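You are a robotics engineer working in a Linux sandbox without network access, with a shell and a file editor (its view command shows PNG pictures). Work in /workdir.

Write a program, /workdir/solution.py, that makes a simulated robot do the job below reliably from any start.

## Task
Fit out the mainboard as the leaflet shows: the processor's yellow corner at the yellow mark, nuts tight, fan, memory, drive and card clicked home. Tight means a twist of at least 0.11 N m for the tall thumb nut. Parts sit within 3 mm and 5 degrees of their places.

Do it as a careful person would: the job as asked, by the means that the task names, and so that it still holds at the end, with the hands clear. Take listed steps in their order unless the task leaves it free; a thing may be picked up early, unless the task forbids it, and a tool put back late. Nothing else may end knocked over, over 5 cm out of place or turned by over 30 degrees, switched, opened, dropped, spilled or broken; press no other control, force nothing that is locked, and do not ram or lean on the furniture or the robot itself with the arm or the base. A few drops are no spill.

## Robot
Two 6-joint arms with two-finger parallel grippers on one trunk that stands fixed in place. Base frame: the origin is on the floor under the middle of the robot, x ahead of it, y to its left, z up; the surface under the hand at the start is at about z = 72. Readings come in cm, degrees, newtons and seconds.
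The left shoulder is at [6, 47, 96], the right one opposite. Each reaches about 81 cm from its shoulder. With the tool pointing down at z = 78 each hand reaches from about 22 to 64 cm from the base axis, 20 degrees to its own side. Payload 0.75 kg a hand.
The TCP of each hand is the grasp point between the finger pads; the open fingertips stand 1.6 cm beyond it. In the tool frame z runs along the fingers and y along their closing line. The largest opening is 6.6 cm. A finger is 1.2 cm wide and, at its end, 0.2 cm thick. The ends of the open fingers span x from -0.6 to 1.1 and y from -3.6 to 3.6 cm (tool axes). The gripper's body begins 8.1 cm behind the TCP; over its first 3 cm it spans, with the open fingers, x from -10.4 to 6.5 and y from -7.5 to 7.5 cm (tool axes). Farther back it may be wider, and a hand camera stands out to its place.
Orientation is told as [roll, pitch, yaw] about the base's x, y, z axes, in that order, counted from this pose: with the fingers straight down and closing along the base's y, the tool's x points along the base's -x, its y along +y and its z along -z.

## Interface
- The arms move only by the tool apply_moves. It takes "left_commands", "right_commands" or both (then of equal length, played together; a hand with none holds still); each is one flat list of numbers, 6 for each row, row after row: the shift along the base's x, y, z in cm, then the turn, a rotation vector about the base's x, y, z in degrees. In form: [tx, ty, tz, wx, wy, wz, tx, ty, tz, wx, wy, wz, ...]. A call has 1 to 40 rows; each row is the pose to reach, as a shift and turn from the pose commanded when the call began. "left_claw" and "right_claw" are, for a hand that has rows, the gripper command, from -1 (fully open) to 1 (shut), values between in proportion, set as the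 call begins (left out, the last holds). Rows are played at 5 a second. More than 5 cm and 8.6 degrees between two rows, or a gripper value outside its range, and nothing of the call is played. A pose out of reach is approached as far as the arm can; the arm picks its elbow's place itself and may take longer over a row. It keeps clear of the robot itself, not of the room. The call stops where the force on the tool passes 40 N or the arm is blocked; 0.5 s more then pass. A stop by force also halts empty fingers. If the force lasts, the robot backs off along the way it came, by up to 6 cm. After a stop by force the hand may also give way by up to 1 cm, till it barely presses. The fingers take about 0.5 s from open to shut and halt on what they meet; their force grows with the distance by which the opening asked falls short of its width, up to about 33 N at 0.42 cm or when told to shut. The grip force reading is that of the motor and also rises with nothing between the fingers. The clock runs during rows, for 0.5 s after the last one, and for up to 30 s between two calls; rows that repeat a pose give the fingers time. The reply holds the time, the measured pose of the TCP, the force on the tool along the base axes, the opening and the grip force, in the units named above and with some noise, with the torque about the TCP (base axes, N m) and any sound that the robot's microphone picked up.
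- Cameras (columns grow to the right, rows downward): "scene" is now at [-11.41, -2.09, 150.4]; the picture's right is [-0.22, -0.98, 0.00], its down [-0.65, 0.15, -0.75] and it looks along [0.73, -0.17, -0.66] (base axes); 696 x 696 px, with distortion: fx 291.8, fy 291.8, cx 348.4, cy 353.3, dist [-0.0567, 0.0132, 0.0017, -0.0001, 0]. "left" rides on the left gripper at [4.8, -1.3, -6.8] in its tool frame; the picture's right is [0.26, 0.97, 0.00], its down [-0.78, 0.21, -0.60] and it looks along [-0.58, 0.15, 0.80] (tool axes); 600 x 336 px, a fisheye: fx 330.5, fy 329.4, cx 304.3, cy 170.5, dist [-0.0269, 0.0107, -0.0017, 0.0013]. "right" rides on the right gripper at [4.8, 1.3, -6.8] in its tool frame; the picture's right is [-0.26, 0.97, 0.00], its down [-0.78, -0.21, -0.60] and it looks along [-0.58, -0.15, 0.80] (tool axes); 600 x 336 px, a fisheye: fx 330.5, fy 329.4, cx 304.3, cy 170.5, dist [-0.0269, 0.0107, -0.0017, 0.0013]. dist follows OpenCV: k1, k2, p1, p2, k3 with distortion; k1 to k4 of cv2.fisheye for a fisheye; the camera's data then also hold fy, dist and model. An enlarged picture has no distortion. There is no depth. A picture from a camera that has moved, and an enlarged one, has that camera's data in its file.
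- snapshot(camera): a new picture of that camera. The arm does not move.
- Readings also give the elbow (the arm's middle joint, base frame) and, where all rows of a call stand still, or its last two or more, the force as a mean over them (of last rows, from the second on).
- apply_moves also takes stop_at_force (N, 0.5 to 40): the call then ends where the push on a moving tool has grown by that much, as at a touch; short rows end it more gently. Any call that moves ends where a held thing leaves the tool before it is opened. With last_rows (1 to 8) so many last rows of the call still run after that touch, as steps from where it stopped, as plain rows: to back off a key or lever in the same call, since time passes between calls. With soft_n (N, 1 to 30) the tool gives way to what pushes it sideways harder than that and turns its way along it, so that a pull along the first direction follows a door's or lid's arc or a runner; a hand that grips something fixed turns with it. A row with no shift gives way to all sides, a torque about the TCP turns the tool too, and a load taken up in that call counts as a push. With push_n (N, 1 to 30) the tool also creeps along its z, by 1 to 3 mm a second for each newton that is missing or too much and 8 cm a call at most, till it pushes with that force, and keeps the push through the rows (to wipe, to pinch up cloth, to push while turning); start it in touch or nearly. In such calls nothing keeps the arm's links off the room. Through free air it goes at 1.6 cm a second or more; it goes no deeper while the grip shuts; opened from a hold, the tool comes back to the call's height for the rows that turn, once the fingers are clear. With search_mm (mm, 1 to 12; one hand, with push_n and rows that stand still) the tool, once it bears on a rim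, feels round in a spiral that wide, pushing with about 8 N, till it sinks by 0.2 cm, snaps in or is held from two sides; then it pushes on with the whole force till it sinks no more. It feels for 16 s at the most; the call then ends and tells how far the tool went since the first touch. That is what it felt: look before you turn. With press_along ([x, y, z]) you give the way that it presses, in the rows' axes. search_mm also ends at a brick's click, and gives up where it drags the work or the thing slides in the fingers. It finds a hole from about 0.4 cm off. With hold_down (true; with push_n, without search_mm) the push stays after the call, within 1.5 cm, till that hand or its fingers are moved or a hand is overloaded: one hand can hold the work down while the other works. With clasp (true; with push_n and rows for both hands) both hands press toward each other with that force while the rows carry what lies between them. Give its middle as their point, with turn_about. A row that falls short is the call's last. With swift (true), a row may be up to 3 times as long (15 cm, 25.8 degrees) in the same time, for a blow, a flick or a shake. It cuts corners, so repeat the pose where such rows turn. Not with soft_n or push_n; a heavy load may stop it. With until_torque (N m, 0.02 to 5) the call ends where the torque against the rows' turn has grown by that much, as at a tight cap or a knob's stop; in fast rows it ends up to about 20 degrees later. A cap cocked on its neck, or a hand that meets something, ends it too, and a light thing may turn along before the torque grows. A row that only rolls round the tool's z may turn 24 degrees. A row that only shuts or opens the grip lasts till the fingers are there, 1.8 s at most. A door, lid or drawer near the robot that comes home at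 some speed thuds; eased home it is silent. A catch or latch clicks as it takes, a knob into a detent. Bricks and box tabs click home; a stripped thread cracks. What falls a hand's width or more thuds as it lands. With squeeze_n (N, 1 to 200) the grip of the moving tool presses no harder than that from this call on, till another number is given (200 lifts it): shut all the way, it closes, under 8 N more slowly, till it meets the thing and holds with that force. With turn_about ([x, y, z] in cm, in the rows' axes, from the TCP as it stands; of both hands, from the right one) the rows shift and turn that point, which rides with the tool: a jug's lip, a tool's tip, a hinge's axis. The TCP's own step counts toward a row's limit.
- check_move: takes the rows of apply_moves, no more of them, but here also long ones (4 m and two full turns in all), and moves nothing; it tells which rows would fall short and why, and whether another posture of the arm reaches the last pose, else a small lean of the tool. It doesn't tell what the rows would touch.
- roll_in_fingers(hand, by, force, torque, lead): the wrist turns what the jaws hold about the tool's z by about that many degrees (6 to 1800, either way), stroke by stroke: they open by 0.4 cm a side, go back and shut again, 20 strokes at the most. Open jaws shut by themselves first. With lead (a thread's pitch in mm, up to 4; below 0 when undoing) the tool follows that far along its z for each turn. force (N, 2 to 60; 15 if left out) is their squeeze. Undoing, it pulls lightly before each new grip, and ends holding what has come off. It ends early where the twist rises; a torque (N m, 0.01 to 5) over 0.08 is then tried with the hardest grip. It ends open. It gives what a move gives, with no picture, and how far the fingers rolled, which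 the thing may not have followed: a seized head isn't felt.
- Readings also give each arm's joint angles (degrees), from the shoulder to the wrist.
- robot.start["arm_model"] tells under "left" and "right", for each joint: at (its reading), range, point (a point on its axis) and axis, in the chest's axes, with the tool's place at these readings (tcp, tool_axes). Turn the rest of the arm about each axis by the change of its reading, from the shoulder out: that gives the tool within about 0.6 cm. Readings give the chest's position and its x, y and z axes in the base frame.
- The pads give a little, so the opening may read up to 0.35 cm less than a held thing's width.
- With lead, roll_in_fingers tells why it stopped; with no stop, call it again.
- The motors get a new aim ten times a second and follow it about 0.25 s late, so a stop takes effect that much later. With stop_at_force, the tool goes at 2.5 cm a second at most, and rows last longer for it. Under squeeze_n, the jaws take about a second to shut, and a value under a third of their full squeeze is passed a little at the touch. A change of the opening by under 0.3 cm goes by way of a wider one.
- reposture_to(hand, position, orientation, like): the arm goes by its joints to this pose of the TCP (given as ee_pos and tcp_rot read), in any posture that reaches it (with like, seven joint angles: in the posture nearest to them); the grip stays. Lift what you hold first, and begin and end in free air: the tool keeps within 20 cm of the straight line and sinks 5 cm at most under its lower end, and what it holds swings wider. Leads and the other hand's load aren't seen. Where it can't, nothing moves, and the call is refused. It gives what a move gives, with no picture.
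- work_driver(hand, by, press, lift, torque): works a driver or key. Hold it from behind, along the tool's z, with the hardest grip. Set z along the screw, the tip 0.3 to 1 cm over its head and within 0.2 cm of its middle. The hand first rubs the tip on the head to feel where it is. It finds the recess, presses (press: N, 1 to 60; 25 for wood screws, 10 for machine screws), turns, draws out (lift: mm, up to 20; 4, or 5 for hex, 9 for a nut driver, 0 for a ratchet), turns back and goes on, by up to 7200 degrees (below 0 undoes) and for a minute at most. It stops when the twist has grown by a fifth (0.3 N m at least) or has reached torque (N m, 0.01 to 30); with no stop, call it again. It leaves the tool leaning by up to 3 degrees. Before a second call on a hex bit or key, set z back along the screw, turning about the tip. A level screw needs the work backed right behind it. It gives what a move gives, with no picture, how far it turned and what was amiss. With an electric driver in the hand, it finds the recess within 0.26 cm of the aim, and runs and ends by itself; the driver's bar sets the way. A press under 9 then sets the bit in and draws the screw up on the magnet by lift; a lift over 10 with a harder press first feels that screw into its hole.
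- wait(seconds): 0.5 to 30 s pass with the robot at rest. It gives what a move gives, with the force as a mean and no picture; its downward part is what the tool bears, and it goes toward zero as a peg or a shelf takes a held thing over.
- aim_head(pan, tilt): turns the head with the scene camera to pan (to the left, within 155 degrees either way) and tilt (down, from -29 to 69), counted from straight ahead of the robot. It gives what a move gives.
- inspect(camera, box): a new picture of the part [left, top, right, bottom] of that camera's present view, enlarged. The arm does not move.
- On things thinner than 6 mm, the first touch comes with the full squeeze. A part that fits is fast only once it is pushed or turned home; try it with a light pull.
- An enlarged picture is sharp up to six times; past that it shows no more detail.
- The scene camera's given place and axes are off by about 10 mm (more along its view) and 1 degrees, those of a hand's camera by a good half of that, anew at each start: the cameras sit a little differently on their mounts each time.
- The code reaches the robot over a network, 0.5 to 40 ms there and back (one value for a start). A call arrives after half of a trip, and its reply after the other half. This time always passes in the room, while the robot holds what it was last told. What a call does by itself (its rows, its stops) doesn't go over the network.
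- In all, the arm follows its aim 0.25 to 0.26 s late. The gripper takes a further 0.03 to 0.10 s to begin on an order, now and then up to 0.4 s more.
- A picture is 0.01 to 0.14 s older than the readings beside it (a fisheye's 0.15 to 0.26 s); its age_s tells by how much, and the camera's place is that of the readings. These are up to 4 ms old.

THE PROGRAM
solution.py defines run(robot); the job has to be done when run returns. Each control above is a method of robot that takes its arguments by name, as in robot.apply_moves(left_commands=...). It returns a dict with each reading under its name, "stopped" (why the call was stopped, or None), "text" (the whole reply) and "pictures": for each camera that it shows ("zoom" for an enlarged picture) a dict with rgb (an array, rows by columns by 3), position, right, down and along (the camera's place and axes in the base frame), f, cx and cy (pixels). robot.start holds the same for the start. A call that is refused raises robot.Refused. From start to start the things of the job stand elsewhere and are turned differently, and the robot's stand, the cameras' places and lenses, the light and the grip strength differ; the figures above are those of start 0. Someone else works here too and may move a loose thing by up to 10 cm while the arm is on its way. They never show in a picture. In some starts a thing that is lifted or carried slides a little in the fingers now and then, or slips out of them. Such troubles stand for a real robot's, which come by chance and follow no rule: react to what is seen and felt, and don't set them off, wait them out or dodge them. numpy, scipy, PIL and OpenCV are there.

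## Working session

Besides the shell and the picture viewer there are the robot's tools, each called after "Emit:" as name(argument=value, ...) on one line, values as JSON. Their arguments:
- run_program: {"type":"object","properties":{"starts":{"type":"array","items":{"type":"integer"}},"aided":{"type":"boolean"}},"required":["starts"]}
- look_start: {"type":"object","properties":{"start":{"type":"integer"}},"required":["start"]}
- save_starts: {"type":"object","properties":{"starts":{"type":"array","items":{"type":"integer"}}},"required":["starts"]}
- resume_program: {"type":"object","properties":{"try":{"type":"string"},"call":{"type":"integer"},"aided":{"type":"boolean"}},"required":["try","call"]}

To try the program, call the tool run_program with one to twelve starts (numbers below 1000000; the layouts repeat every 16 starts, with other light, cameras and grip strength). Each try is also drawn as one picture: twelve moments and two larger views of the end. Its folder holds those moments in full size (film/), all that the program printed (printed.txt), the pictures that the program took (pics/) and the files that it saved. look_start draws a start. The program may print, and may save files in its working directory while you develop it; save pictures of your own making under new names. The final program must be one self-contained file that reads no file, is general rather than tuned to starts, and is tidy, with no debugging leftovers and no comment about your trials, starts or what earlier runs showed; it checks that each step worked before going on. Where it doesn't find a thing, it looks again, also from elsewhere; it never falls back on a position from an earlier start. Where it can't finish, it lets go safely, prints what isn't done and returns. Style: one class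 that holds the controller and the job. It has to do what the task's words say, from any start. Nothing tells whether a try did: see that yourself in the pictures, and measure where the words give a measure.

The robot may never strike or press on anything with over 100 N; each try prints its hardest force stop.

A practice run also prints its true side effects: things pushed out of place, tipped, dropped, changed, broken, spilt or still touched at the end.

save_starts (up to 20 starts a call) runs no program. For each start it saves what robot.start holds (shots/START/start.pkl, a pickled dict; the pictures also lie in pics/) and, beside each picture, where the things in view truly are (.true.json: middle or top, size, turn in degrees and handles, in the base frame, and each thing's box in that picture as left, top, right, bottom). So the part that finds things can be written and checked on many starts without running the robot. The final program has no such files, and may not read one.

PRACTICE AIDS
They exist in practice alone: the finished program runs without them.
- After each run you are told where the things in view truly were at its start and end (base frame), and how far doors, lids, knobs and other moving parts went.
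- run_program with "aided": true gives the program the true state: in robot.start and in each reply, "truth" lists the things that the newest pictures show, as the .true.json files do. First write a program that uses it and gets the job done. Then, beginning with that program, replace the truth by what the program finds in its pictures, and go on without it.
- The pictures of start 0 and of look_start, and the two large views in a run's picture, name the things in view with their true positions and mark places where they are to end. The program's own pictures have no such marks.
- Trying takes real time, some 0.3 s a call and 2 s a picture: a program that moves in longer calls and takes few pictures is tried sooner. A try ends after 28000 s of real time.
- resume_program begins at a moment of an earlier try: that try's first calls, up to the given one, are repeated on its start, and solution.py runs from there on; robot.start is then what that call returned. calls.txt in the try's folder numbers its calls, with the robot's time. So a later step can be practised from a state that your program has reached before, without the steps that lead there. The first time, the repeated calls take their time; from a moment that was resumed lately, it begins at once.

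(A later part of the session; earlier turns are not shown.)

```bash
cd /workdir; cat src/c_models.py src/d_vision.py; cat dev/par.json
```

```text
# ---------------------------------------------------------------- the kit (cm; colours are RGB and 1 if matt, 0 if shiny)

GREEN, BLUE, BLACK, GREY = (35, 100, 65, 1), (85, 115, 150, 1), (35, 35, 35, 1), (85, 85, 85, 1)
WHITE, YELLOW, RED, METAL = (215, 212, 205, 1), (230, 175, 25, 1), (150, 35, 35, 1), (170, 170, 170, 0)
BRASS, NAVY, ORANGE, AZURE = (190, 140, 25, 1), (25, 55, 150, 1), (225, 145, 30, 1), (45, 115, 205, 1)
SCARLET, SLATE, ALLOY = (190, 50, 25, 1), (62, 62, 72, 1), (175, 175, 178, 1)

KIT_TOP, BOARD_TOP = 1.2, 3.2
SOCKET, STUDS, CARD_SLOT, DRIVE_PORT = (2.6, 1.4), (3, 3.9), (-6.8, 3), (-8, -6)
MEMORY_SLOTS = (1.6, -6.8), (1.6, -9.2)
PEDESTAL, DRIVE_HOLDER, CARD_HOLDER = (-3.3, 19), (-7.8, -35), (4.25, -24.55)
STICK_HOLDERS = (-10.3, -23.5), (-5.3, -23.5)
CUPS = [(-10.8, 20 + 4.2 * k) for k in range(4)]
TIP, OPEN = np.array([.36, 0, 1.5]), 6.6


def slot(half_length, half_width, height, lip, groove, colour):
    """A connector along x: two walls whose inner sides slope down to a groove."""
    wall = [(groove, 0), (half_width, 0), (half_width, height), (lip, height), (groove, height - 1.5 * (lip - groove))]
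    wall = moved([prism(wall, (-half_length, half_length), colour)], turn=np.c_[Y, Z, X])
    ends = copies([box(0.08, groove, (0, height - 0.05), colour)], [(k * (half_length - 0.08), 0) for k in (1, -1)])
    return wall + moved(wall, turn=180 * Z) + ends


def corner_guides(outer, inner, start, z, colour):
    """Four angle pieces round a square."""
    pair = [box((start, outer), (inner, outer), z, colour), box((inner, outer), (start, inner), z, colour)]
    return [s for k in range(4) for s in moved(pair, turn=90 * k * Z)]


def square(x, y):
    return [(a * x, b * y) for a in (1, -1) for b in (1, -1)]


def mainboard():
    """The mainboard on its tray; the origin is on the table under its middle."""
    stud = [disc(.355, (0, .96), METAL, 6), disc(.19, (.96, 2.2), METAL)]
    socket = [box(2.2, 2.2, (0, .41), BLACK), *corner_guides(2.2, 1.91, 1, (.41, .68), BLACK)]
    parts = moved(socket + copies(stud, square(*STUDS)), (*SOCKET, 0))
    parts += copies(slot(7, .41, .73, .21, .1, WHITE), MEMORY_SLOTS)
    parts += moved(slot(4.6, .41, .77, .23, .1, NAVY), (*CARD_SLOT, 0), 90 * Z)
    parts += moved(slot(1.09, .54, .76, .35, .22, SCARLET), (*DRIVE_PORT, 0), 90 * Z)
    parts += [prism([(-.65, 4.65), (.56, 4.65), (-.65, 3.44)], (0, .02), YELLOW)]
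    parts += moved([disc(1.1, (0, .33), BLACK), disc(1, (.33, .41), METAL)], (-4, 5, 0))
    parts += [box((-4.9, -2.9), (-2.7, .3), (0, .7), METAL), box((.5, 5.5), (-11.3, -10.5), (0, 1), BLACK)]
    for x, y, half in ((-5, 9, .45), (-7.8, 9.8, .35), (-4, -4.5, .4), (-8.2, -3.6, .3), (-7, -9.5, .5)):
        parts += moved([box(half, half, (0, .1), BLACK)], (x, y, 0))
    parts += copies([box(.39, .39, (0, .58), GREY)], [(8.4, -1.9 + 1.25 * k) for k in range(7)])
    parts += copies([disc(.3, (0, .79), (*BLACK[:3], 0))], [(-.8 + 1.3 * k, 7.9) for k in range(7)])
    parts += copies([disc(.29, (0, .12), METAL)], square(8.9, 10.8))
    for x, height in (((-2.4, -.4), 2.8), ((.5, 2.7), 1.4), ((3.3, 5.3), 2.6), ((5.9, 7.7), 2.8)):
        parts += [box(x, (9.2, 11.4), (0, height), METAL)]
    return [box(10.25, 12.25, (KIT_TOP, 1.9), GREY), box(9.55, 11.45, (BOARD_TOP - .16, BOARD_TOP), GREEN),
            *moved(parts, BOARD_TOP * Z)]


def kit_board():
    """The blue board with its holders, in the mainboard's frame."""
    holders = copies([disc(.89, (0, 1.2), BLACK)], CUPS) + copies([box(1.16, 1.16, (0, 1), BLACK)], [PEDESTAL])
    holders += copies([box(.9, 7.55, (0, .66), BLACK)], STICK_HOLDERS)
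    holders += copies([box(.73, 1.66, (0, .66), BLACK)], [DRIVE_HOLDER])
    holders += copies([box(.92, 5.15, (0, .66), BLACK), box((-1.73, -.52), (-5.8, 4.2), (0, 1.15), BLACK)], [CARD_HOLDER])
    return [box((-14.3, 10.7), 39, (KIT_TOP - .01, KIT_TOP), BLUE), *moved(holders, KIT_TOP * Z)]


def processor():
    return [box(1.872, 1.872, (0, .17), (25, 80, 45, 1)), box(1.605, 1.605, (.17, .46), WHITE),
            prism([(-1.555, 1.555), (-.59, 1.555), (-1.555, .59)], (.46, .47), YELLOW)]


def heatsink():
    plate, fins = P('hp', .6), P('hf', 2.45)
    return [box(3.7, 4.7, (0, plate), (*ALLOY[:3], 0)), box(2.82, 2.82, (plate, fins), (105, 105, 105, 0)),
            *copies([disc(.29, (plate - .01, plate + .003), (*GREY[:3], 0))], square(*STUDS)),
            *corner_guides(2.82, 2.56, 1.75, (fins, 2.9), BLACK)]


def nut():
    return [disc(.45, (0, P('nh', 2.5)), BRASS), disc(.8, (P('nh', 2.5), 3.71), BRASS), disc(.71, (3.71, 3.8), BRASS),
            disc(.24, (3.79, 3.803), BLACK)]


def fan():
    frame = square(2.5, 2.28) + square(2.28, 2.5)
    return [prism(frame, (0, 1.5), WHITE), disc(2.36, (1.49, 1.502), (130, 128, 125, 0)),
            disc(.8, (1.49, 1.504), AZURE), *copies([disc(.2, (1.49, 1.503), BLACK)], square(2, 2))]


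def stick():
    """A memory stick along x, its label at -x."""
    rib = [box(.195, .365, (2.93, 3.625), (45, 40, 42, 1))]
    return [box(6.65, .08, (0, .78), BLACK), box(6.57, .35, (.78, 3.61), RED), box((-6.16, -3.78), .365, (2.04, 3.625), WHITE),
            *copies(rib, [(-1.98 + .797 * k, 0) for k in range(11)])]


def drive():
    """The drive, its label toward -x."""
    return [box(.2, .9, (0, .78), BLACK), box(.4, 1.3, (.78, 3.6), AZURE), box(.41, 1.09, (1.27, 3.13), WHITE)]


def card():
    """The graphics card: the origin is under the middle of its contacts, the bracket at +y, the fan toward -x."""
    rotor = [disc(2, (0, .01), (25, 25, 25, 0)), disc(.675, (0, .02), (130, 140, 155, 0))]
    return [box(.08, (-7, 7.9), (.65, 6.2), (42, 46, 42, 1)), box(.08, 4.25, (0, .65), (120, 95, 35, 0)),
            box((-1.41, -.08), (-6.56, 5), (1.27, 5.93), SLATE), box((-1.15, -.33), (-5.61, 4.04), (5.93, 5.94), ORANGE),
            box((-1.57, .18), (7.9, 8), (.4, 7), METAL), box((-.73, -.08), (6.68, 7.9), (2.79, 4), METAL),
            *moved(rotor, (-1.41, -1.19, 3.5), -90 * Y)]


def fingers(gap):
    """Both fingers, in the tool's frame."""
    tip = [(x, y, 1.5) for x in (-.14, .86) for y in (0, .17)]
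    wedge = np.array(tip + [(x, y, -4) for x in (-2.15, 1.94) for y in (.57, 2.66)])
    root = box((-2.3, 1.93), (.61, 2.72), (-8.1, -4), BLACK)[0]
    bulge = place(pose((1.64, 0, -5), -90 * X), disc(1.09, (.61, 2.72), BLACK, 12)[0])
    return [((corners + gap / 2 * Y) * [1, side, 1], BLACK) for side in (1, -1) for corners in (wedge, root, bulge)]


def surroundings():
    """The table, the bulk of the kit and the mainboard, and the leaflet and whatever else stands behind them."""
    return [box(90, 90, (-9, 0), WHITE), box((-14.3, 10.7), 39, (0, KIT_TOP), BLUE), box(9.55, 11.45, (0, BOARD_TOP), GREEN),
            box((16, 60), 90, (0, 9), WHITE), box((19, 60), 90, (9, 40), WHITE)]


def gripper_points(gap):
    """Points on the outside of a gripper, for collision checks."""
    finger = [(x + k * dx, gap / 2 + y + k * dy, 1.55 - k) for k in (0, .4, .8, 1.3, 2, 3, 4.2, 5.5)
              for x, dx in ((-.2, -.37), (.36, 0), (.92, .2)) for y, dy in ((0, .1), (.2, .45))]
    finger += [(x, gap / 2 + y, z) for x in (-2.3, 2.8) for y in (.6, 2.7) for z in (-5, -8)]
    body = [(x, y, z) for x in (-3.3, 0, 3.3) for y in np.linspace(-7.5, 7.5, 7) for z in (-8.1, -12)]
    body += [(x, y, z) for x in (4, 6.6) for y in (-2.7, 0, 2.7) for z in (-6.3, -9.5)]
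    body += [(x, y, z) for x in (-6, -8.2, -10.6) for y in (-2.5, 0, 2.5) for z in (-8.3, -15)]
    body += [(x, y, -23) for x, y in square(4, 4)]
    return np.r_[finger, np.array(finger) * [1, -1, 1], body]

# ---------------------------------------------------------------- fitting shapes to pictures


def view_of(picture):
    """A picture with its lens and its camera's pose as the robot gives it."""
    u, _, v = np.linalg.svd(np.c_[picture['right'], picture['down'], picture['along']])
    return Record(rgb=np.asarray(picture['rgb'], np.float32), pose=pose(picture['position'], u @ v),
                  f=np.array([picture['f'], picture.get('fy', picture['f'])]),
                  centre=np.array([picture['cx'], picture['cy']]), blurred={},
                  model=picture.get('model'), dist=picture.get('dist'), gain=np.ones(3), jaws=None)


def project(view, points):
    seen = (points - view.pose[:3, 3]) @ view.pose[:3, :3]
    flat = seen[..., :2] / np.maximum(seen[..., 2:], 1e-3)
    r2 = np.minimum((flat ** 2).sum(-1, keepdims=True), 1e4) + 1e-12
    if view.model == 'fisheye':
        angle = np.arctan(np.sqrt(r2))
        flat = flat * angle * np.polyval([*view.dist[::-1], 1], angle ** 2) / np.sqrt(r2)
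    elif view.model:
        k1, k2, p1, p2, k3 = view.dist
        flat = flat * (np.polyval([k3, k2, k1, 1], r2) + 2 * (flat @ [p2, p1])[..., None]) + r2 * [p2, p1]
    return view.centre + view.f * flat


def in_picture(view, pixels, margin=3):
    return ((pixels > margin) & (pixels < np.array(view.rgb.shape[1::-1]) - 1 - margin)).all(-1)


def frame(view, points):
    """A square box in the picture round the given points, as far as it has room."""
    pixels, size = project(view, np.asarray(points, float)), np.array(view.rgb.shape[1::-1])
    low, high = pixels.min(0).clip(0, size), pixels.max(0).clip(0, size)
    half = np.minimum(max((high - low).max(), size[0] / 12) / 2, size / 2)
    middle = ((low + high) / 2).clip(half, size - half)
    return [int(v) for v in (*(middle - half), *(middle + half))]


def colours_at(view, pixels, blur=0.6):
    if blur not in view.blurred:
        view.blurred[blur] = cv2.GaussianBlur(view.rgb, (0, 0), blur)
    rows = pixels.reshape(len(pixels), -1, 2).astype(np.float32)
    found = cv2.remap(view.blurred[blur], rows, None, cv2.INTER_LINEAR, borderMode=cv2.BORDER_REPLICATE)
    return found.reshape(*pixels.shape[:-1], 3)


def look_along(view, things, rays):
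    """The nearest of the things (shape, pose) on each ray: its number, depth, normal and shaded colour."""
    out = Record(thing=np.full(len(rays), -1), depth=np.full(len(rays), np.inf),
                 normal=np.zeros((len(rays), 3)), colour=np.zeros((len(rays), 4)))
    for k, (form, T) in enumerate(things):
        hit = cast(form, place(inv(T), view.pose[:3, 3]), rays @ T[:3, :3])
        nearer = hit.depth < out.depth
        out.thing[nearer], out.depth[nearer] = k, hit.depth[nearer]
        out.normal[nearer], out.colour[nearer] = hit.normal[nearer] @ T[:3, :3].T, form.colours[hit.solid[nearer]]
    out.colour[:, :3] *= 0.65 + 0.35 * out.normal[:, 2:].clip(0, 1)
    return out


def outline(view, form, T, others=(), side=1.2, count=700):
    """Points on the edges that a shape at T shows, with the colours to expect `side` pixels to either side."""
    eye = view.pose[:3, 3]
    facing = np.einsum('nfk,nk->nf', form.normals, place(inv(T), eye) - form.points) > 0
    sharp = (form.normals[:, 0] * form.normals[:, 1]).sum(1) < 0.9
    index = np.flatnonzero((facing[:, 0] != facing[:, 1]) | (facing[:, 0] & sharp))
    points, along = place(T, form.points[index]), form.along[index] @ T[:3, :3].T
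    pixels = project(view, points)
    run = (project(view, points + 0.01 * along) - pixels) / 0.01
    length = np.cumsum(np.linalg.norm(run, axis=1) * form.weight[index] * in_picture(view, pixels))
    gap = max(2.0, length[-1] / (2.5 * count))
    keep = np.flatnonzero(np.diff(length // gap, prepend=0))
    index, points, along, pixels, run = (a[keep] for a in (index, points, along, pixels, run))
    across, rays = unit(run[:, ::-1] * [1, -1]), points - eye
    aside = unit(np.cross(rays, along)) * 0.01
    aside *= side / ((project(view, points + aside) - pixels) * across).sum(1, keepdims=True)
    met = look_along(view, [(form, T), *others], np.r_[rays, rays + aside, rays - aside])
    thing, depth = met.thing.reshape(3, -1), met.depth.reshape(3, -1)
    normal, colour = met.normal.reshape(3, -1, 3), met.colour.reshape(3, -1, 4)
    slack = 1 - 0.04 / np.linalg.norm(rays, axis=1)
    differ = (np.abs(colour[1] - colour[2]).sum(1) > 1) | ((normal[1] * normal[2]).sum(1) < 0.8)
    covered = ((thing[1:] > 0) & (depth[1:] < 1 - 12 * (1 - slack))).any(0)
    ok = (depth[0] > slack) & (differ | (thing[1] != thing[2])) & ~covered
    contrast = (colour[1, :, :3] - colour[2, :, :3]) * view.gain
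    known = (colour[1:, :, 3] > 0).all(0) & (np.linalg.norm(contrast, axis=1) > 45)
    return Record(index=index[ok], points=points[ok], pixels=pixels[ok], across=across[ok], gap=gap,
                  contrast=(unit(contrast) * known[:, None])[ok], own=(thing[1:] == 0)[:, ok], colour=colour[1:, ok])


def sensitivity(view, edges, centre):
    """How the edge points move in the picture (2 x 6 each) as their shape is nudged about centre."""
    slopes = np.stack([project(view, edges.points + 0.01 * axis) - edges.pixels for axis in (X, Y, Z)], -1) / 0.01
    return np.concatenate([slopes, -DEG * slopes @ cross_matrix(edges.points - centre)], -1)


def strength(change, contrast):
    """The size of a change of colour, counting only the expected direction where there is one."""
    size = np.sqrt((change ** 2).sum(-1))
    return np.where(contrast.any(-1), (change * contrast).sum(-1).clip(0), 0.8 * size)


def edge_marks(view, edges, reach):
    """For each edge point, the offsets and weights of the best few picture edges along its normal."""
    offsets = np.arange(-reach - 1.5, reach + 1.6, 0.5)
    line = edges.pixels[:, None] + offsets[:, None] * edges.across[:, None]
    along = edges.across[:, None, ::-1] * [1, -1]
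    profile = sum(colours_at(view, line + k * along) for k in (-1.5, 0, 1.5)) / 3
    rise = strength(profile[:, 2:] - profile[:, :-2], edges.contrast[:, None])
    before, peak, after = rise[:, :-2], rise[:, 1:-1], rise[:, 2:]
    weight = peak / (peak + 2.5 + 0.04 * profile[:, 2:-2].mean(-1)) * ((peak >= before) & (peak > after))
    where = offsets[2:-2] + 0.25 * ((after - before) / np.maximum(2 * peak - before - after, 1e-6)).clip(-1, 1)
    best = np.argsort(-weight, 1)[:, :4]
    return np.take_along_axis(where, best, 1), np.take_along_axis(weight, best, 1) ** 2


def share_out(where, weight, width):
    """Shares each edge point among its marks: how far it is trusted, and the offset it asks for."""
    like = weight * np.exp(-0.5 * (where / width) ** 2)
    total = like.sum(1) + 1e-12
    return total / (total + 0.12), (like * where).sum(1) / total


def refine(view, form, T, prior, cov, others=(), reaches=(6, 3, 2)):
    """Draws a shape from T onto the picture's edges, held by a prior pose with covariance cov."""
    stiff = inv(cov)
    for reach in reaches:
        edges = outline(view, form, T, others)
        if len(edges.index) < 12:
            return Record(pose=T, cov=cov, support=0.0, count=0, seen=0.0, score=0.0)
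        where, weight = edge_marks(view, edges, reach)
        slopes = np.einsum('nk,nkj->nj', edges.across, sensitivity(view, edges, T[:3, 3]))
        off, step = step_to(T, prior), np.zeros(6)
        worth = min(edges.gap / 6, 1.0)
        for width in np.geomspace(reach / 2, max(reach / 5, 0.6), 7):
            trust, ask = share_out(where - (slopes @ step)[:, None], weight, width)
            info = (slopes.T * trust) @ slopes * worth / width ** 2
            step += np.linalg.solve(info + stiff, slopes.T @ (trust * ask) * worth / width ** 2 - stiff @ (off + step))
        T = nudge(T, step)
    agree = (weight * np.exp(-0.5 * ((where - (slopes @ step)[:, None]) / 0.7) ** 2)).max(1)
    agree = agree / (agree + 0.12) * 1.12
    strain = (off + step) @ stiff @ (off + step)
    return Record(pose=T, cov=inv(info / 4 + stiff), info=info / 4, support=agree.mean(), count=len(agree),
                  seen=agree.sum() * edges.gap, score=agree.mean() - 0.002 * strain)


def match(view, edges, pixels, side):
    """How well the edges fit when put at each row of pixels, judged at a blur of about `side` pixels."""
    a, b = (colours_at(view, pixels + k * side * edges.across, 0.6 * side) for k in (1, -1))
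    rise = strength(a - b, edges.contrast.astype(np.float32))
    return (rise / (rise + 8 + 0.08 * (a + b).mean(-1))).mean(1)


def fit(view, form, prior, cov, others=(), tries=3):
    """Finds a shape near its prior pose, searching as widely as the covariance asks."""
    edges = outline(view, form, prior, others, count=150)
    if len(edges.index) < 12:
        return refine(view, form, prior, prior, cov, others)
    root = np.linalg.cholesky(cov)
    doubt = np.sqrt(((sensitivity(view, edges, prior[:3, 3]) @ root) ** 2).sum((1, 2)).mean())
    starts = [prior]
    if doubt > 2.5:
        side = round(float(np.clip(doubt / 5, 1.5, 5)), 1)
        edges = outline(view, form, prior, others, side, 200)
        slopes = sensitivity(view, edges, prior[:3, 3]) @ root
        random = np.random.default_rng(0)
        draws, scale = random.normal(size=(2500, 6)) * 1.3, 1.3 * side / doubt
        for _ in range(4):
            pixels = edges.pixels + np.tensordot(draws, slopes, (1, 2))
            value = match(view, edges, pixels, side) - 0.001 * (draws ** 2).sum(1)
            leaders = []
            for _ in range(10):
                leaders.append(value.argmax())
                value[np.abs(pixels[:, ::8] - pixels[leaders[-1], ::8]).mean((1, 2)) < 0.8 * side] = -1
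            best = draws[leaders]
            draws = np.r_[best, np.repeat(best, 60, 0) + random.normal(size=(600, 6)) * scale]
            scale *= 0.7
        starts += [nudge(prior, root @ draw) for draw in best[:tries]]
    best = max((refine(view, form, T, prior, cov, others, (5, 3)) for T in starts), key=lambda found: found.score)
    return refine(view, form, best.pose, prior, cov, others, (2,))

{"top": 3.2, "p3h": 2.5787232976905115, "kxb": 10.7, "sk": 2.2, "skh": 0.4130229074362836, "ski": 1.9, "sks": 1.0, "skg": 0.6773992198531613, "hex": 0.35489263066131416, "hexh": 0.957943812643576, "studr": 0.19, "studh": 2.2057807573773567, "studx": 3.0, "study": 3.9, "sx": 2.6, "sy": 1.4, "ml": 6.9906805043826346, "mw": 0.40586014796866476, "mh": 0.7331604705462474, "mlip": 0.21103302064320564, "mx": 1.6, "my1": -6.8, "my2": -9.2, "cl": 4.593243267589598, "cw": 0.4130745489708454, "ch": 0.7646154593243125, "clip": 0.23256856332272727, "cx": -6.8, "cy": 3.0, "dl": 1.0894393926114934, "dw": 0.5361243289640436, "dh": 0.7625683066992233, "dlip": 0.35237784858707555, "dx": -8.0, "dy": -6.0, "tri": 1.2104350335136107, "trix": -0.6487416727514592, "triy": 4.657459202533688, "batr": 1.1026971515264274, "bath": 0.3312758158628598, "batr2": 0.9935557374109241, "bath2": 0.4102526280229911, "batx": -3.995307710931202, "baty": 5.00708045762063, "csl": 0.9888487482236507, "csw": 1.4994593046908322, "csh": 0.7024529935163115, "csx": -3.9100117372374115, "csy": -1.1968611845364363, "pwl": 2.4829568084470637, "pww": 0.38946068054015026, "pwh": 0.9918998735143267, "pwx": 3.015131026006926, "pwy": -10.89914322405258, "k1x": -4.9995214159021755, "k1y": 9.016204120605353, "k1": 0.45493563779214263, "k2x": -7.802934599248297, "k2y": 9.814285054000818, "k2": 0.35494416238309767, "k3x": -4.0062787949755645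, "k3y": -4.498304402792036, "k3": 0.40533770478291, "k4x": -8.202785097137838, "k4y": -3.5973465343752986, "k4": 0.3021710866908443, "k5x": -7.010106303874277, "k5y": -9.505634889509876, "k5": 0.5045466083745995, "kh": 0.1, "chw": 0.3902755433915584, "chh": 0.5737944065072175, "chx": 8.413630724825165, "chy": -1.8964223397414406, "chs": 1.2502967980326944, "cpr": 0.2954259655836142, "cph": 0.784794241991626, "cpx": -0.786890708952114, "cps": 1.3010758388796362, "cpy": 7.908869757827381, "scr": 0.2892699953266294, "sch": 0.11627823541090772, "scx": 8.910995577237983, "scy": 10.81071512105993, "p1a": -2.3746143982778873, "p1b": -0.3970585895019053, "p1h": 2.783159127227828, "p2a": 0.5333897655912284, "p2b": 2.7006919175199515, "p2h": 1.3766049298976464, "p3a": 3.333258547352396, "p3b": 5.313801492418551, "p4a": 5.930860859214293, "p4b": 7.721443349726702, "p4h": 2.776482617873674, "pya": 9.226191580460934, "pyb": 11.40258969353604, "tray": 1.9211656546627638, "bx": 9.556587403502968, "by": 11.448464555072041, "cupr": 0.883267394638362, "cuph": 1.2093736705945195, "cupx": -10.8, "cupy": 20, "cups": 4.2, "ry": -23.5, "ex": -7.826257845810931, "ey": -35.021956457215055, "kxa": -14.3, "kya": -39, "kyb": 39, "fz": 1.5029372536250443, "fty": 0.16879565697853452, "fxa": -0.13792437375116628, "fxb": 0.8555569409869309, "fnx": 1.9387505694197917, "fni": 0.5711942595440513, "fno": 2.662472253231508, "fmx": -2.1491391863044726, "frx": -2.2924195628532735, "frb": 1.9331296219186673, "fri": 0.6112752412500906, "fro": 2.7162114575427188, "fbx": 1.6428930998371232, "fbz": -5.006064423152248, "fbr": 1.0893952946920424, "lid": 1.629263237594428, "lidh": 0.6170671178027561, "pm": 0.9833531322837816, "subh": 0.3248068865914466, "pmo": 1.5848305292687426, "fc": 2.2827363145113932, "fhr": 0.20383515929038656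, "fr": 2.357656561747399, "fbh": 1.4659667201982969, "fho": 2.000055425304268, "hr": 0.296888215309585, "hfl": 2.824839709507778, "hft": 0.05, "hbw": 1.6, "hp0": 0.5212177460991253, "hfw": 2.8215464450215015, "hx": 3.0259616029070098, "hy": 3.9311513788393366, "hgo": 2.8258623267182146, "hgi": 2.564402690518638, "hgs": 1.757469868248636, "ns": 0.44991881427177494, "nh": 2.4917889371937667, "nb": 0.24126783384618336, "fb": 0.8082477007223705, "hp": 0.646054704121162, "hf": 2.4609708028425894, "nt2": 3.7139836995779185, "nc": 0.7114634323661113, "sw": 0.35242807012590593, "st": 3.6265159453180846, "srw": 0.19535377426749398, "srz": 2.9475302130064236, "sb": 0.779732323421776, "sl": 6.575885636965256, "sla": -6.155476088896112, "slb": -3.7800780576234216, "slz": 2.042210553120654, "sr0": -1.972546729362464, "srs": 0.7959525399688161, "gf": -1.410973594993066, "gt": 5.882688683758317, "gfr": 2.009242568634689, "gfh": 0.6751545487146628, "gya": -7.000745433092693, "gyb": 7.897703633454834, "gb": 0.5962061160889969, "gpt": 6.155544893970057, "gca": -4.229763996197379, "gcb": 4.2733181943246095, "gsa": -6.554334164774808, "gsb": 5.006143915869705, "gs0": 1.2231307167565728, "goa": -1.1519492944940521, "gob": -0.33036663804739613, "goc": -5.610612840659073, "god": 4.0431501828655465, "gba": -1.5665963806105894, "gbb": 0.18345078093396636, "gbc": 0.3598616710284824, "gbd": 6.945059505554505, "gpa": -0.733563759621664, "gpb": 6.677057677821936, "gpc": 2.743580417626806, "gpd": 3.9527702250421566, "gfy": -1.1847747449499901, "gfz": 3.4546217525464575, "vw": 0.4048016241681854, "vpw": 0.2, "vpl": 0.9, "vb": 0.7767831790348858, "vll": 1.0884082317380415, "vla": 1.2670035184577548, "vlb": 3.1322181624583014, "rw": 0.8999266097993815, "rl": 7.552107700857055, "rh": 0.6558337614969438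, "rx": -10.317231309622608, "ew": 0.7269495899989796, "el": 1.6578144936117185, "eh": 0.6687632853324819, "fw": 0.744834461839235, "fl": 4.807759443455591, "fh": 0.6572694962242166, "fx": 4.405184487413309, "fy": -24.178660573188587, "pedw": 1.1611619528675114, "kbot": 1.1903297996010385, "fxa_": 3.3232839000637533, "fxb_": 5.170668837802065, "fya_": -29.697777455306426, "fyb_": -19.375050280820325, "fxc_": 2.5193368366271227, "fxd_": 3.725869754451854, "fyc_": -30.347696054489045, "fyd_": -20.34264638253864, "fh2": 1.1453674068788067}
```

```bash
cd /workdir; cat src/e_arm.py src/e_parts.py src/f_class.py
```

```text
# ---------------------------------------------------------------- the arms' kinematics

DOWN = np.diag([-1.0, 1.0, -1.0])
JOINTS = [0, 1, 3, 4, 5, 6]


def arm_of(model, chest):
    """An arm's joint axes, ranges and link lengths, from the robot's description of it."""
    points, axes = place(chest, np.array(model['point'])[JOINTS]), unit(np.array(model['axis'])[JOINTS]) @ chest[:3, :3].T
    at, tool = np.array(model['at'])[JOINTS], chest @ pose(model['tcp'], np.transpose(model['tool_axes']))
    upper, fore = points[2] - points[1], points[4] - points[2]
    return Record(shoulder=points[1], sense=np.sign(axes[0, 2]), range=np.array(model['range'])[JOINTS],
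                  upper=np.linalg.norm(upper), fore=np.linalg.norm(fore), hand=np.linalg.norm(tool[:3, 3] - points[4]),
                  crank=np.arccos(unit(upper) @ unit(fore)) / DEG - at[2])


def forward(arm, q):
    """The tool's pose at joint angles q, and the joints' places and axes."""
    s = arm.sense
    links = [(0, s * Z, q[0]), (0, Y, q[1] - arm.crank), (arm.upper, Y, q[2] + arm.crank),
             (0, s * Z, q[3]), (arm.fore, Y, q[4]), (0, s * Z, q[5])]
    T, points, axes = pose(arm.shoulder), [], []
    for length, axis, angle in links:
        T = T @ pose(length * Z, axis * angle)
        points.append(T[:3, 3])
        axes.append(T[:3, :3] @ axis)
    return T @ pose(arm.hand * Z), np.array(points), np.array(axes)


def jacobian(arm, q):
    """The tool's step (cm, degrees) for a degree of each joint."""
    T, points, axes = forward(arm, q)
    return np.r_[np.cross(axes, T[:3, 3] - points).T * DEG, axes.T]


def inverse(arm, T, offsets=0):
    """Joint readings for tool poses (elbow up), and by how many degrees they stay clear of limits and full stretch."""
    wrist = T[..., :3, 3] - arm.hand * T[..., :3, 2] - arm.shoulder
    out, up = np.hypot(wrist[..., 0], wrist[..., 1]), wrist[..., 2]
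    fold = (out ** 2 + up ** 2 - arm.upper ** 2 - arm.fore ** 2) / (2 * arm.upper * arm.fore)
    bend = np.arccos(fold.clip(-1, 1))
    swing = np.arctan2(wrist[..., 1], wrist[..., 0])
    lean = np.arctan2(out, up) - np.arctan2(arm.fore * np.sin(bend), arm.upper + arm.fore * np.cos(bend))
    fore = Rotation.from_euler('ZY', np.stack([swing, lean + bend], -1).reshape(-1, 2)).as_matrix()
    rest = np.swapaxes(fore, 1, 2).reshape(*swing.shape, 3, 3) @ T[..., :3, :3]
    q = np.stack([arm.sense * swing, lean + arm.crank * DEG, bend - arm.crank * DEG,
                  arm.sense * np.arctan2(rest[..., 1, 2], rest[..., 0, 2]), np.arccos(rest[..., 2, 2].clip(-1, 1)),
                  arm.sense * np.arctan2(rest[..., 2, 1], -rest[..., 2, 0])], -1) / DEG - offsets
    room = np.minimum(q - arm.range[:, 0], arm.range[:, 1] - q).min(-1)
    trunk = np.linalg.norm((wrist + arm.shoulder)[..., :2], axis=-1)
    room = np.minimum.reduce([room, bend / DEG - 8 - 100 * (fold - 1).clip(0), q[..., 4] - 12, 100 - np.abs(q[..., 3]),
                              3 * (trunk - 21)])
    return q, room



# ---------------------------------------------------------------- how the parts are held, and where they go


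def pinches(tip, closing, width, most, approach=-Z, cost=0.0):
    """Tool poses in a part's frame with the fingertips' lowest corner at tip, pitched about the closing line."""
    found = []
    for y in (closing, -closing):
        for pitch in np.arange(-most, most + 1, 5):
            z = place(pose(turn=y * pitch), approach)
            turn = np.c_[np.cross(y, z), y, z]
            at = np.array(tip) - approach * 0.5 * abs(np.sin(pitch * DEG)) - turn @ TIP
            found.append(Record(pose=pose(at, turn), width=width, pitch=pitch, cost=cost + (pitch / 20) ** 2))
    return found


def part(name, solids, turns, grasps, places, entry, weight, push=0, opening=1.2):
    """A kind of part. It looks the same after each of `turns` turns, and meets its place `entry` above the seat."""
    form = shape(solids)
    grasps = [g for g in grasps if distance(form, np.eye(4), place(g.pose, gripper_points(g.width + 1))) > 0.1]
    for grasp in grasps:
        grasp.gap = min(OPEN, grasp.width + opening)
    return Record(name=name, form=form, skin=skin(form), grasps=grasps, places=[pose(at) for at in places],
                  turns=np.array([pose(turn=360 * k / turns * Z) for k in range(turns)]), entry=entry, weight=weight, push=push)


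def parts():
    """The kinds of parts, in the leaflet's order."""
    seat = np.array([*SOCKET, BOARD_TOP + .41])
    cooler = seat + .46 * Z

    def both(tip, width, most):
        return pinches(tip, X, width, most) + pinches(tip, Y, width, most)

    return [
        part('processor', processor(), 1, both((0, 0, .02), 3.75, 35), [seat], .3, .3),
        part('heatsink', heatsink(), 2, both((0, 0, 1), 5.64, 40), [cooler], 1.4, 2),
        part('nut', nut(), 24, pinches((0, 0, 2.75), Y, 1.6, 55), [cooler + (x, y, .6) for x, y in square(*STUDS)], .8, .3),
        part('fan', fan(), 4, pinches((0, 0, .3), Y, 5, 40), [cooler + 2.45 * Z], .5, .3, 20),
        part('stick', stick(), 1, pinches((0, 0, 2.2), Y, .7, 30), [(*at, BOARD_TOP + .1) for at in MEMORY_SLOTS], .7, .3, 20),
        part('drive', drive(), 2, pinches((0, 0, 2.2), X, .8, 30) + pinches((0, 0, 2.2), Y, 2.6, 55, cost=.5),
             [(*DRIVE_PORT, BOARD_TOP + .1)], .7, .1, 20),
        part('card', card(), 1, pinches((-.67, 0, 4.4), X, 1.5, 30), [(*CARD_SLOT, BOARD_TOP + .15)], .7, 1.5, 20)]


# ---------------------------------------------------------------- the controller and the job

# What keeps the joints from their aims: their sag and their dead bands (degrees), the arm's weight and a load (N).
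LAG = np.r_[0, -.7, np.zeros(4), .14, 1.2, .3, .08, .16, .11, 4, 0]
LAG_DOUBT = np.r_[.03, .5, .3, .3, .3, .05, .04, .15, .07, .04, .05, .04, 2, 0]
LAG_DRIFT = np.r_[.04, .35, .2, .2, .2, .05, .02, .12, .04, .02, .02, .02, 0, 0]
LOAD = 13
STIFFNESS = np.array([3.2, 4.5, 4.5, 1, 1, .3])
DETOUR = 4
# What is unknown of each arm: its base's pose, its joints' zeros, its camera's mount, and a rest that varies with posture.
BASE, ZEROS, MOUNT_ERROR, REST = (slice(k, k + 6) for k in (0, 6, 12, 18))
ERRORS = np.r_[1.2, 1.2, 1.2, .2, .2, 1.2, 1.5, 1, 1, 3, 2, 3, .4, .4, .8, .6, .6, .6, .07, .07, .07, .2, .2, .2]


class Fitter:
    """Fits out the mainboard. It works in the mainboard's frame, and learns each arm's errors from its pictures."""

    def __init__(self, robot):
        self.robot, self.reply = robot, robot.start
        self.scene = view_of(robot.start['pictures']['scene'])
        self.base = np.eye(4)
        self.bench = shape(mainboard() + kit_board())
        self.room = shape(surroundings(), 50)
        self.things = []
        chest = pose(self.reply['chest position'], np.transpose(self.reply['chest axes']))
        self.left, self.right = self.hands = [self.new_hand(side, chest) for side in ('left', 'right')]

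    def new_hand(self, side, chest):
        arm, camera = arm_of(self.reply['arm_model'][side], chest), view_of(self.reply['pictures'][side])
        tool = self.read_tool(side)
        return Record(side=side, arm=arm, camera=camera, mount=inv(tool) @ camera.pose, aim=tool,
                      q=inverse(arm, tool)[0], row=None, lag=LAG.copy(), lag_doubt=np.diag(LAG_DOUBT ** 2), gap=OPEN, held=None,
                      error=np.zeros(24), doubt=np.diag(ERRORS ** 2), seen_at=np.zeros(6))

    # ------------------------------------------------------------ where the hands are

    def read_tool(self, side):
        turn = Rotation.from_euler('xyz', self.reply[side + '_tcp_rot'], degrees=True).as_matrix()
        return pose(self.reply[side + '_ee_pos'], turn @ DOWN)

    def tool(self, hand, q=None, error=None):
        """The true pose of the tool at the given (or present) joint readings."""
        q, error = hand.q if q is None else q, hand.error if error is None else error
        return offset(error[BASE]) @ self.base @ nudge(forward(hand.arm, q + error[ZEROS])[0], error[REST])

    def joints(self, hand, T):
        """The joint readings at which the tool truly is at T, and the room that the arm has there."""
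        flange = nudge(inv(offset(hand.error[BASE]) @ self.base) @ T, -hand.error[REST])
        return inverse(hand.arm, flange, hand.error[ZEROS])

    def eye(self, hand, error=None):
        """The pose of the hand's camera in the tool's frame."""
        return hand.mount @ offset((hand.error if error is None else error)[MOUNT_ERROR])

    # ------------------------------------------------------------ moving

    def command(self, paths, **options):
        """Plays rows of joint aims for one hand or both; tells why they were stopped, if they were."""
        length = max(len(path) for _, path in paths)
        for first in range(0, length, 40):
            for hand, path in paths:
                aims = [forward(hand.arm, path[min(k, len(path) - 1)])[0] for k in range(first, min(first + 40, length))]
                options[hand.side + '_commands'] = np.ravel([step_to(T, hand.aim) for T in aims]).tolist()
                options[hand.side + '_claw'] = 1 - 2 * hand.gap / OPEN
                hand.aim, hand.row = aims[-1], path[-1]
            self.take_in(self.robot.apply_moves(**options))
            stopped = self.reply['stopped'] or 'out of reach' in self.reply['text'] and 'out of reach'
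            if stopped or 'push_n' in options:
                for hand, _ in paths:
                    self.take_over(hand)
            if stopped:
                return stopped

    def take_in(self, reply):
        self.reply = reply
        for hand in self.hands:
            hand.q = inverse(hand.arm, self.read_tool(hand.side))[0]

    def take_over(self, hand):
        """Sets the commanded pose anew, to the one at which the arm rests where it is."""
        hand.row, before = self.aim_for(hand, hand.q), hand.q
        hand.aim = forward(hand.arm, hand.row)[0]
        turn = Rotation.from_matrix(hand.aim[:3, :3] @ DOWN).as_euler('xyz', degrees=True)
        self.take_in(self.robot.reposture_to(hand=hand.side, position=hand.aim[:3, 3].tolist(), orientation=turn.tolist(),
                                             like=self.reply[hand.side + '_joint angles']))
        self.say('took over', hand.q - before)  #DEV

    def lag_terms(self, hand, q, heading):
        """How each cause of lag adds to the lead that the joints need at q, going the way of heading."""
        lift = jacobian(hand.arm, q)[2] / (100 * DEG * STIFFNESS)
        return np.c_[np.eye(6), np.diag(heading * np.ones(6)), lift, lift]

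    def aim_for(self, hand, q, heading=0):
        return q + self.lag_terms(hand, q, heading) @ hand.lag

    def lead_rows(self, hand, path, exact):
        """Rows that draw the joints along a path in spite of their lag; exact ones take up the slack first."""
        steps = np.diff([hand.q, *path], axis=0)
        headings = np.sign(steps) * (np.abs(steps).sum(0) / 0.1).clip(0, 1)
        rows = [self.aim_for(hand, q, heading) for q, heading in zip(path, headings)]
        before = [self.aim_for(hand, hand.q, headings[0])] * exact
        return before + rows + rows[-1:] * (2 if exact else 3), headings[-1]

    def follow(self, hand, path, exact=False):
        """Moves through free air along joint rows, comes to rest with the joints unloaded, and learns their lag."""
        rows, heading = self.lead_rows(hand, path, exact)
        drift = np.abs(path[-1] - hand.q).max() / 60 + 0.01
        stopped = self.command([(hand, rows + [self.aim_for(hand, path[-1])])])
        if stopped:
            raise RuntimeError(stopped)
        hand.lag_doubt += np.diag(LAG_DRIFT ** 2) * drift
        terms = self.lag_terms(hand, path[-1], heading)
        slopes = inv(jacobian(hand.arm, path[-1]))
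        noise = slopes @ spread(.05, .12) @ slopes.T + np.diag((0.08 if exact else 0.2) ** 2 + 100 * (np.abs(heading) < 1))
        gain = hand.lag_doubt @ terms.T @ inv(terms @ hand.lag_doubt @ terms.T + noise)
        hand.lag = hand.lag + gain @ (path[-1] - hand.q)
        hand.lag_doubt = hand.lag_doubt - gain @ terms @ hand.lag_doubt
        self.say('    follow', int(exact), len(path), 'miss', place(self.tool(hand), TIP) - place(self.tool(hand, path[-1]), TIP), 'dq', hand.q - path[-1], heading.round(1), 'lag', hand.lag[[1, 2, 3, 4, 7, 8, 12]])  #DEV

    def straight(self, hand, goal, speed, start=None):
        """Joint rows for a straight line of the tool, at a speed in cm a second."""
        start = self.tool(hand) if start is None else start
        step = step_to(goal, start)
        count = int(max(np.linalg.norm(step[:3]) * 5 / speed, np.linalg.norm(step[3:]) / 6)) + 1
        return self.joints(hand, np.array([nudge(start, step * (k + 1) / count) for k in range(count)]))[0]

    def slide(self, hand, goal, speed=4):
        return self.follow(hand, self.straight(hand, goal, speed), exact=speed < 10)

    def come_down(self, hand, goal, point, within):
        """Lowers the tool to a pose, again if need be, till a point in its frame is within the given x, y and z."""
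        for _ in range(4):
            if self.tool(hand)[2, 3] < goal[2, 3] + 0.2:
                self.slide(hand, shifted(goal, 0.7 * Z))
            self.slide(hand, goal)
            if np.linalg.norm((place(goal, point) - place(self.tool(hand), point)) / within) < 1:
                break

    def sweep(self, hand, start, end):
        """Joint rows between two postures, as few as the limits on a row allow."""
        for count in range(int(np.abs(end - start).max() / 12) + 1, 200):
            path = np.linspace(start, end, count + 1)
            poses = [forward(hand.arm, q)[0] for q in path]
            steps = np.array([step_to(b, a) for a, b in zip(poses, poses[1:])])
            if np.linalg.norm(steps[:, :3], axis=1).max() < 3.2 and np.linalg.norm(steps[:, 3:], axis=1).max() < 7:
                return path[1:]

    def standing(self, but=()):
        """The shapes and poses of all that stands on the table."""
        return [(self.bench, np.eye(4))] + [(thing.form, thing.pose) for thing in self.things
                                            if thing.pose is not None and not any(thing is other for other in but)]

    def clearance(self, points, but=(), wide=1.0):
        return min(distance(form, T, points, wide) for form, T in [(self.room, np.eye(4)), *self.standing(but)])

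    def body(self, hand):
        """Points on the gripper and on what it holds, in the tool's frame."""
        points = gripper_points(self.opening(hand))
        return points if hand.held is None else np.r_[points, place(hand.held.grip, hand.held.kind.skin)]

    def within_reach(self, hand, T):
        """T, drawn toward the shoulder as far as the arm needs."""
        inward = unit((place(self.base, hand.arm.shoulder) - T[:3, 3]) * [1, 1, 0])
        tries = np.array([shifted(T, inward * k) for k in np.arange(0, 15, .25)])
        return tries[np.argmax(self.joints(hand, tries)[1] > 0)]

    def route(self, hand, goal):
        """Joint rows to a pose, as low as keeps the gripper and its load clear on the way."""
        start, body, best = self.tool(hand), self.body(hand), None
        wanted = min(1.2, *(0.8 * self.clearance(place(T, body), wide=2.5) for T in (start, goal)))
        low, high = sorted((start[2, 3], goal[2, 3]))
        for level in (low, high, high + 3, high + 6, high + 10, high + 15):
            up, over = (self.within_reach(hand, shifted(T, max(level - T[2, 3], 0) * Z)) for T in (start, goal))
            path = list(self.sweep(hand, *self.joints(hand, np.array([up, over]))[0]))
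            if level > start[2, 3]:
                path = [*self.straight(hand, up, 12), *path]
            if level > goal[2, 3]:
                path = [*path, *self.straight(hand, goal, 12, over)]
            clear = min(self.clearance(place(self.tool(hand, q), body), wide=2.5) for q in path)
            if best is None or clear > best[0]:
                best = clear, np.array(path)
            if clear >= wanted:
                break
        return best[1]

    def parking(self, hand):
        return self.base @ pose(hand.arm.shoulder + [19, 0, 4], DOWN)

    def park(self, *hands):
        self.command([(hand, self.route(hand, self.parking(hand))) for hand in hands])

    def travel(self, hand, goal):
        """Goes to a pose in free air, after the other hand has made room."""
        other = self.other(hand)
        if other.held is None and np.linalg.norm(step_to(self.tool(other), self.parking(other))[:3]) > 8:
            self.park(other)
        return self.follow(hand, self.route(hand, goal))

    def other(self, hand):
        return self.left if hand is self.right else self.right

    # ------------------------------------------------------------ seeing

    def picture(self, hand, points=None):
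        """A picture from a hand's camera, enlarged about the given points, with the camera's pose as known."""
        hand.camera.pose = self.tool(hand) @ self.eye(hand)
        if points is None:
            view = view_of(self.robot.snapshot(camera=hand.side)['pictures'][hand.side])
        else:
            view = view_of(self.robot.inspect(camera=hand.side, box=frame(hand.camera, points))['pictures']['zoom'])
        view.pose = hand.camera.pose
        return view

    def learn(self, hand, where, find):
        """Corrects the arm's errors from a shape that is found in a picture, and whose pose there depends on them."""
        prior = where(hand.error)
        slopes = np.transpose([step_to(where(hand.error + 0.01 * e), prior) / 0.01 for e in np.eye(24)])
        cov = slopes @ hand.doubt @ slopes.T + spread(0.01, 0.05)
        found = find(prior, cov)
        self.say('learn', round(found.support, 2), round(found.seen), step_to(found.pose, prior))  #DEV
        if found.support < 0.5:
            return False
        gain = hand.doubt @ slopes.T @ inv(cov)
        for _ in range(3):
            hand.error = hand.error + gain @ step_to(found.pose, where(hand.error)) * 0.97
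        hand.doubt = hand.doubt - gain @ (cov - found.cov) @ gain.T
        return True

    def find_fingers(self, hand, views):
        """Learns how the camera sits on the hand from the pose of the open fingers that suits all the views best."""
        jaws, backdrop = shape(fingers(OPEN)), [(shape([box(500, 500, (60, 61), WHITE)], 1000), np.eye(4))]
        for view in views:
            view.pose = hand.mount

        def find(prior, cov):
            guesses = [fit(view, jaws, prior, cov, backdrop, 6).pose for view in views]
            rounds = [[refine(view, jaws, guess, prior, cov, backdrop, (3, 2)) for view in views] for guess in guesses]
            return max(max(rounds, key=lambda fits: sum(f.support for f in fits)), key=lambda f: f.support)

        return self.learn(hand, lambda error: hand.mount @ inv(self.eye(hand, error)), find)

    def look(self, hand, points=None):
        """Takes a picture and, if the mainboard is in it, sharpens what is known of the hand's pose."""
        view = self.picture(hand, points)
        kept = np.exp(-np.abs(hand.q - hand.seen_at).max() / 25 - 0.05)
        fading = np.r_[np.ones(18), np.full(6, kept)]
        hand.error, hand.seen_at = hand.error * fading, hand.q
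        hand.doubt = hand.doubt * np.outer(fading, fading) + np.diag((1 - fading ** 2) * ERRORS ** 2)
        jaws, view.placed = shape(fingers(self.opening(hand))), False
        view.jaws = jaws, self.tool(hand)
        others = self.in_the_way(view)
        edges = outline(view, self.bench, np.eye(4), others, count=200)
        if (np.abs(edges.points[:, :2]).max(1) < 11).sum() * edges.gap > 1000:
            for _ in range(2):
                view.placed = self.learn(hand, lambda error: view.pose @ inv(self.tool(hand, None, error) @ self.eye(hand, error)),
                                         lambda prior, cov: fit(view, self.bench, prior, cov, others))
                if view.placed:
                    break
                hand.doubt[REST, REST] += spread(0.3, 1)
        view.pose = self.tool(hand) @ self.eye(hand)
        view.jaws = jaws, self.tool(hand)
        return view

    def vantage(self, hand, target, away, twist=0):
        """A pose from which the hand's camera sees a point from about so far away, or None."""
        eye, out = self.eye(hand)[:3, 3], target - place(self.base, hand.arm.shoulder)
        poses, costs = [], []
        for lean in (0, 15, 30, 45):
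            for roll in (0, -30, 30, -60, 60):
                turn = pose(turn=np.arctan2(out[1], out[0]) / DEG * Z) @ pose(turn=-lean * Y) @ pose(turn=DOWN)
                turn = turn @ pose(turn=(twist + roll) * Z)
                for extra in (0, 4, 8, 14):
                    poses.append(shifted(turn, target - place(turn, eye + unit(TIP + X - eye) * (away + extra))))
                    costs.append(lean / 30 + abs(roll) / 30 + extra / 4)
        costs, body = costs + self.reach_cost(hand, np.array(poses)), self.body(hand)
        return next((poses[k] for k in np.argsort(costs)
                     if np.isfinite(costs[k]) and self.clearance(place(poses[k], body)) > 2.9), None)

    def calibrate(self, hand):
        """Looks at the fingers, and at the mainboard from several sides, till the arm's errors are known."""
        views, seen = [view_of(self.robot.start['pictures'][hand.side]), self.picture(hand)], 0
        for twist, away in ((-50, 24), (50, 19), (0, 21), (-80, 20), (80, 23)):
            self.travel(hand, self.vantage(hand, BOARD_TOP * Z, away, twist))
            if views and self.find_fingers(hand, views + [self.picture(hand)]):
                views = []
            seen += not views and self.look(hand).placed
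            if seen == 2:
                return
        raise RuntimeError(f"the {hand.side} camera doesn't find the mainboard")

    def opening(self, hand):
        return hand.gap if hand.held is None else self.reply[hand.side + '_finger_gap']

    def pose_of(self, thing):
        holder = next((hand for hand in self.hands if hand.held is thing), None)
        return thing.pose if holder is None else self.tool(holder) @ thing.grip

    def in_the_way(self, view, but=None):
        """The shapes that may hide something in a view."""
        found = [(thing.form, self.pose_of(thing)) for thing in self.things if thing is not but]
        found = [(form, T) for form, T in found if in_picture(view, project(view, place(T, form.corners)), -20).any()]
        return found + ([view.jaws] if view.jaws else [])

    def scene_picture(self, points):
        view = view_of(self.robot.inspect(camera='scene', box=frame(self.scene, points))['pictures']['zoom'])
        view.pose = self.scene.pose
        return view
```

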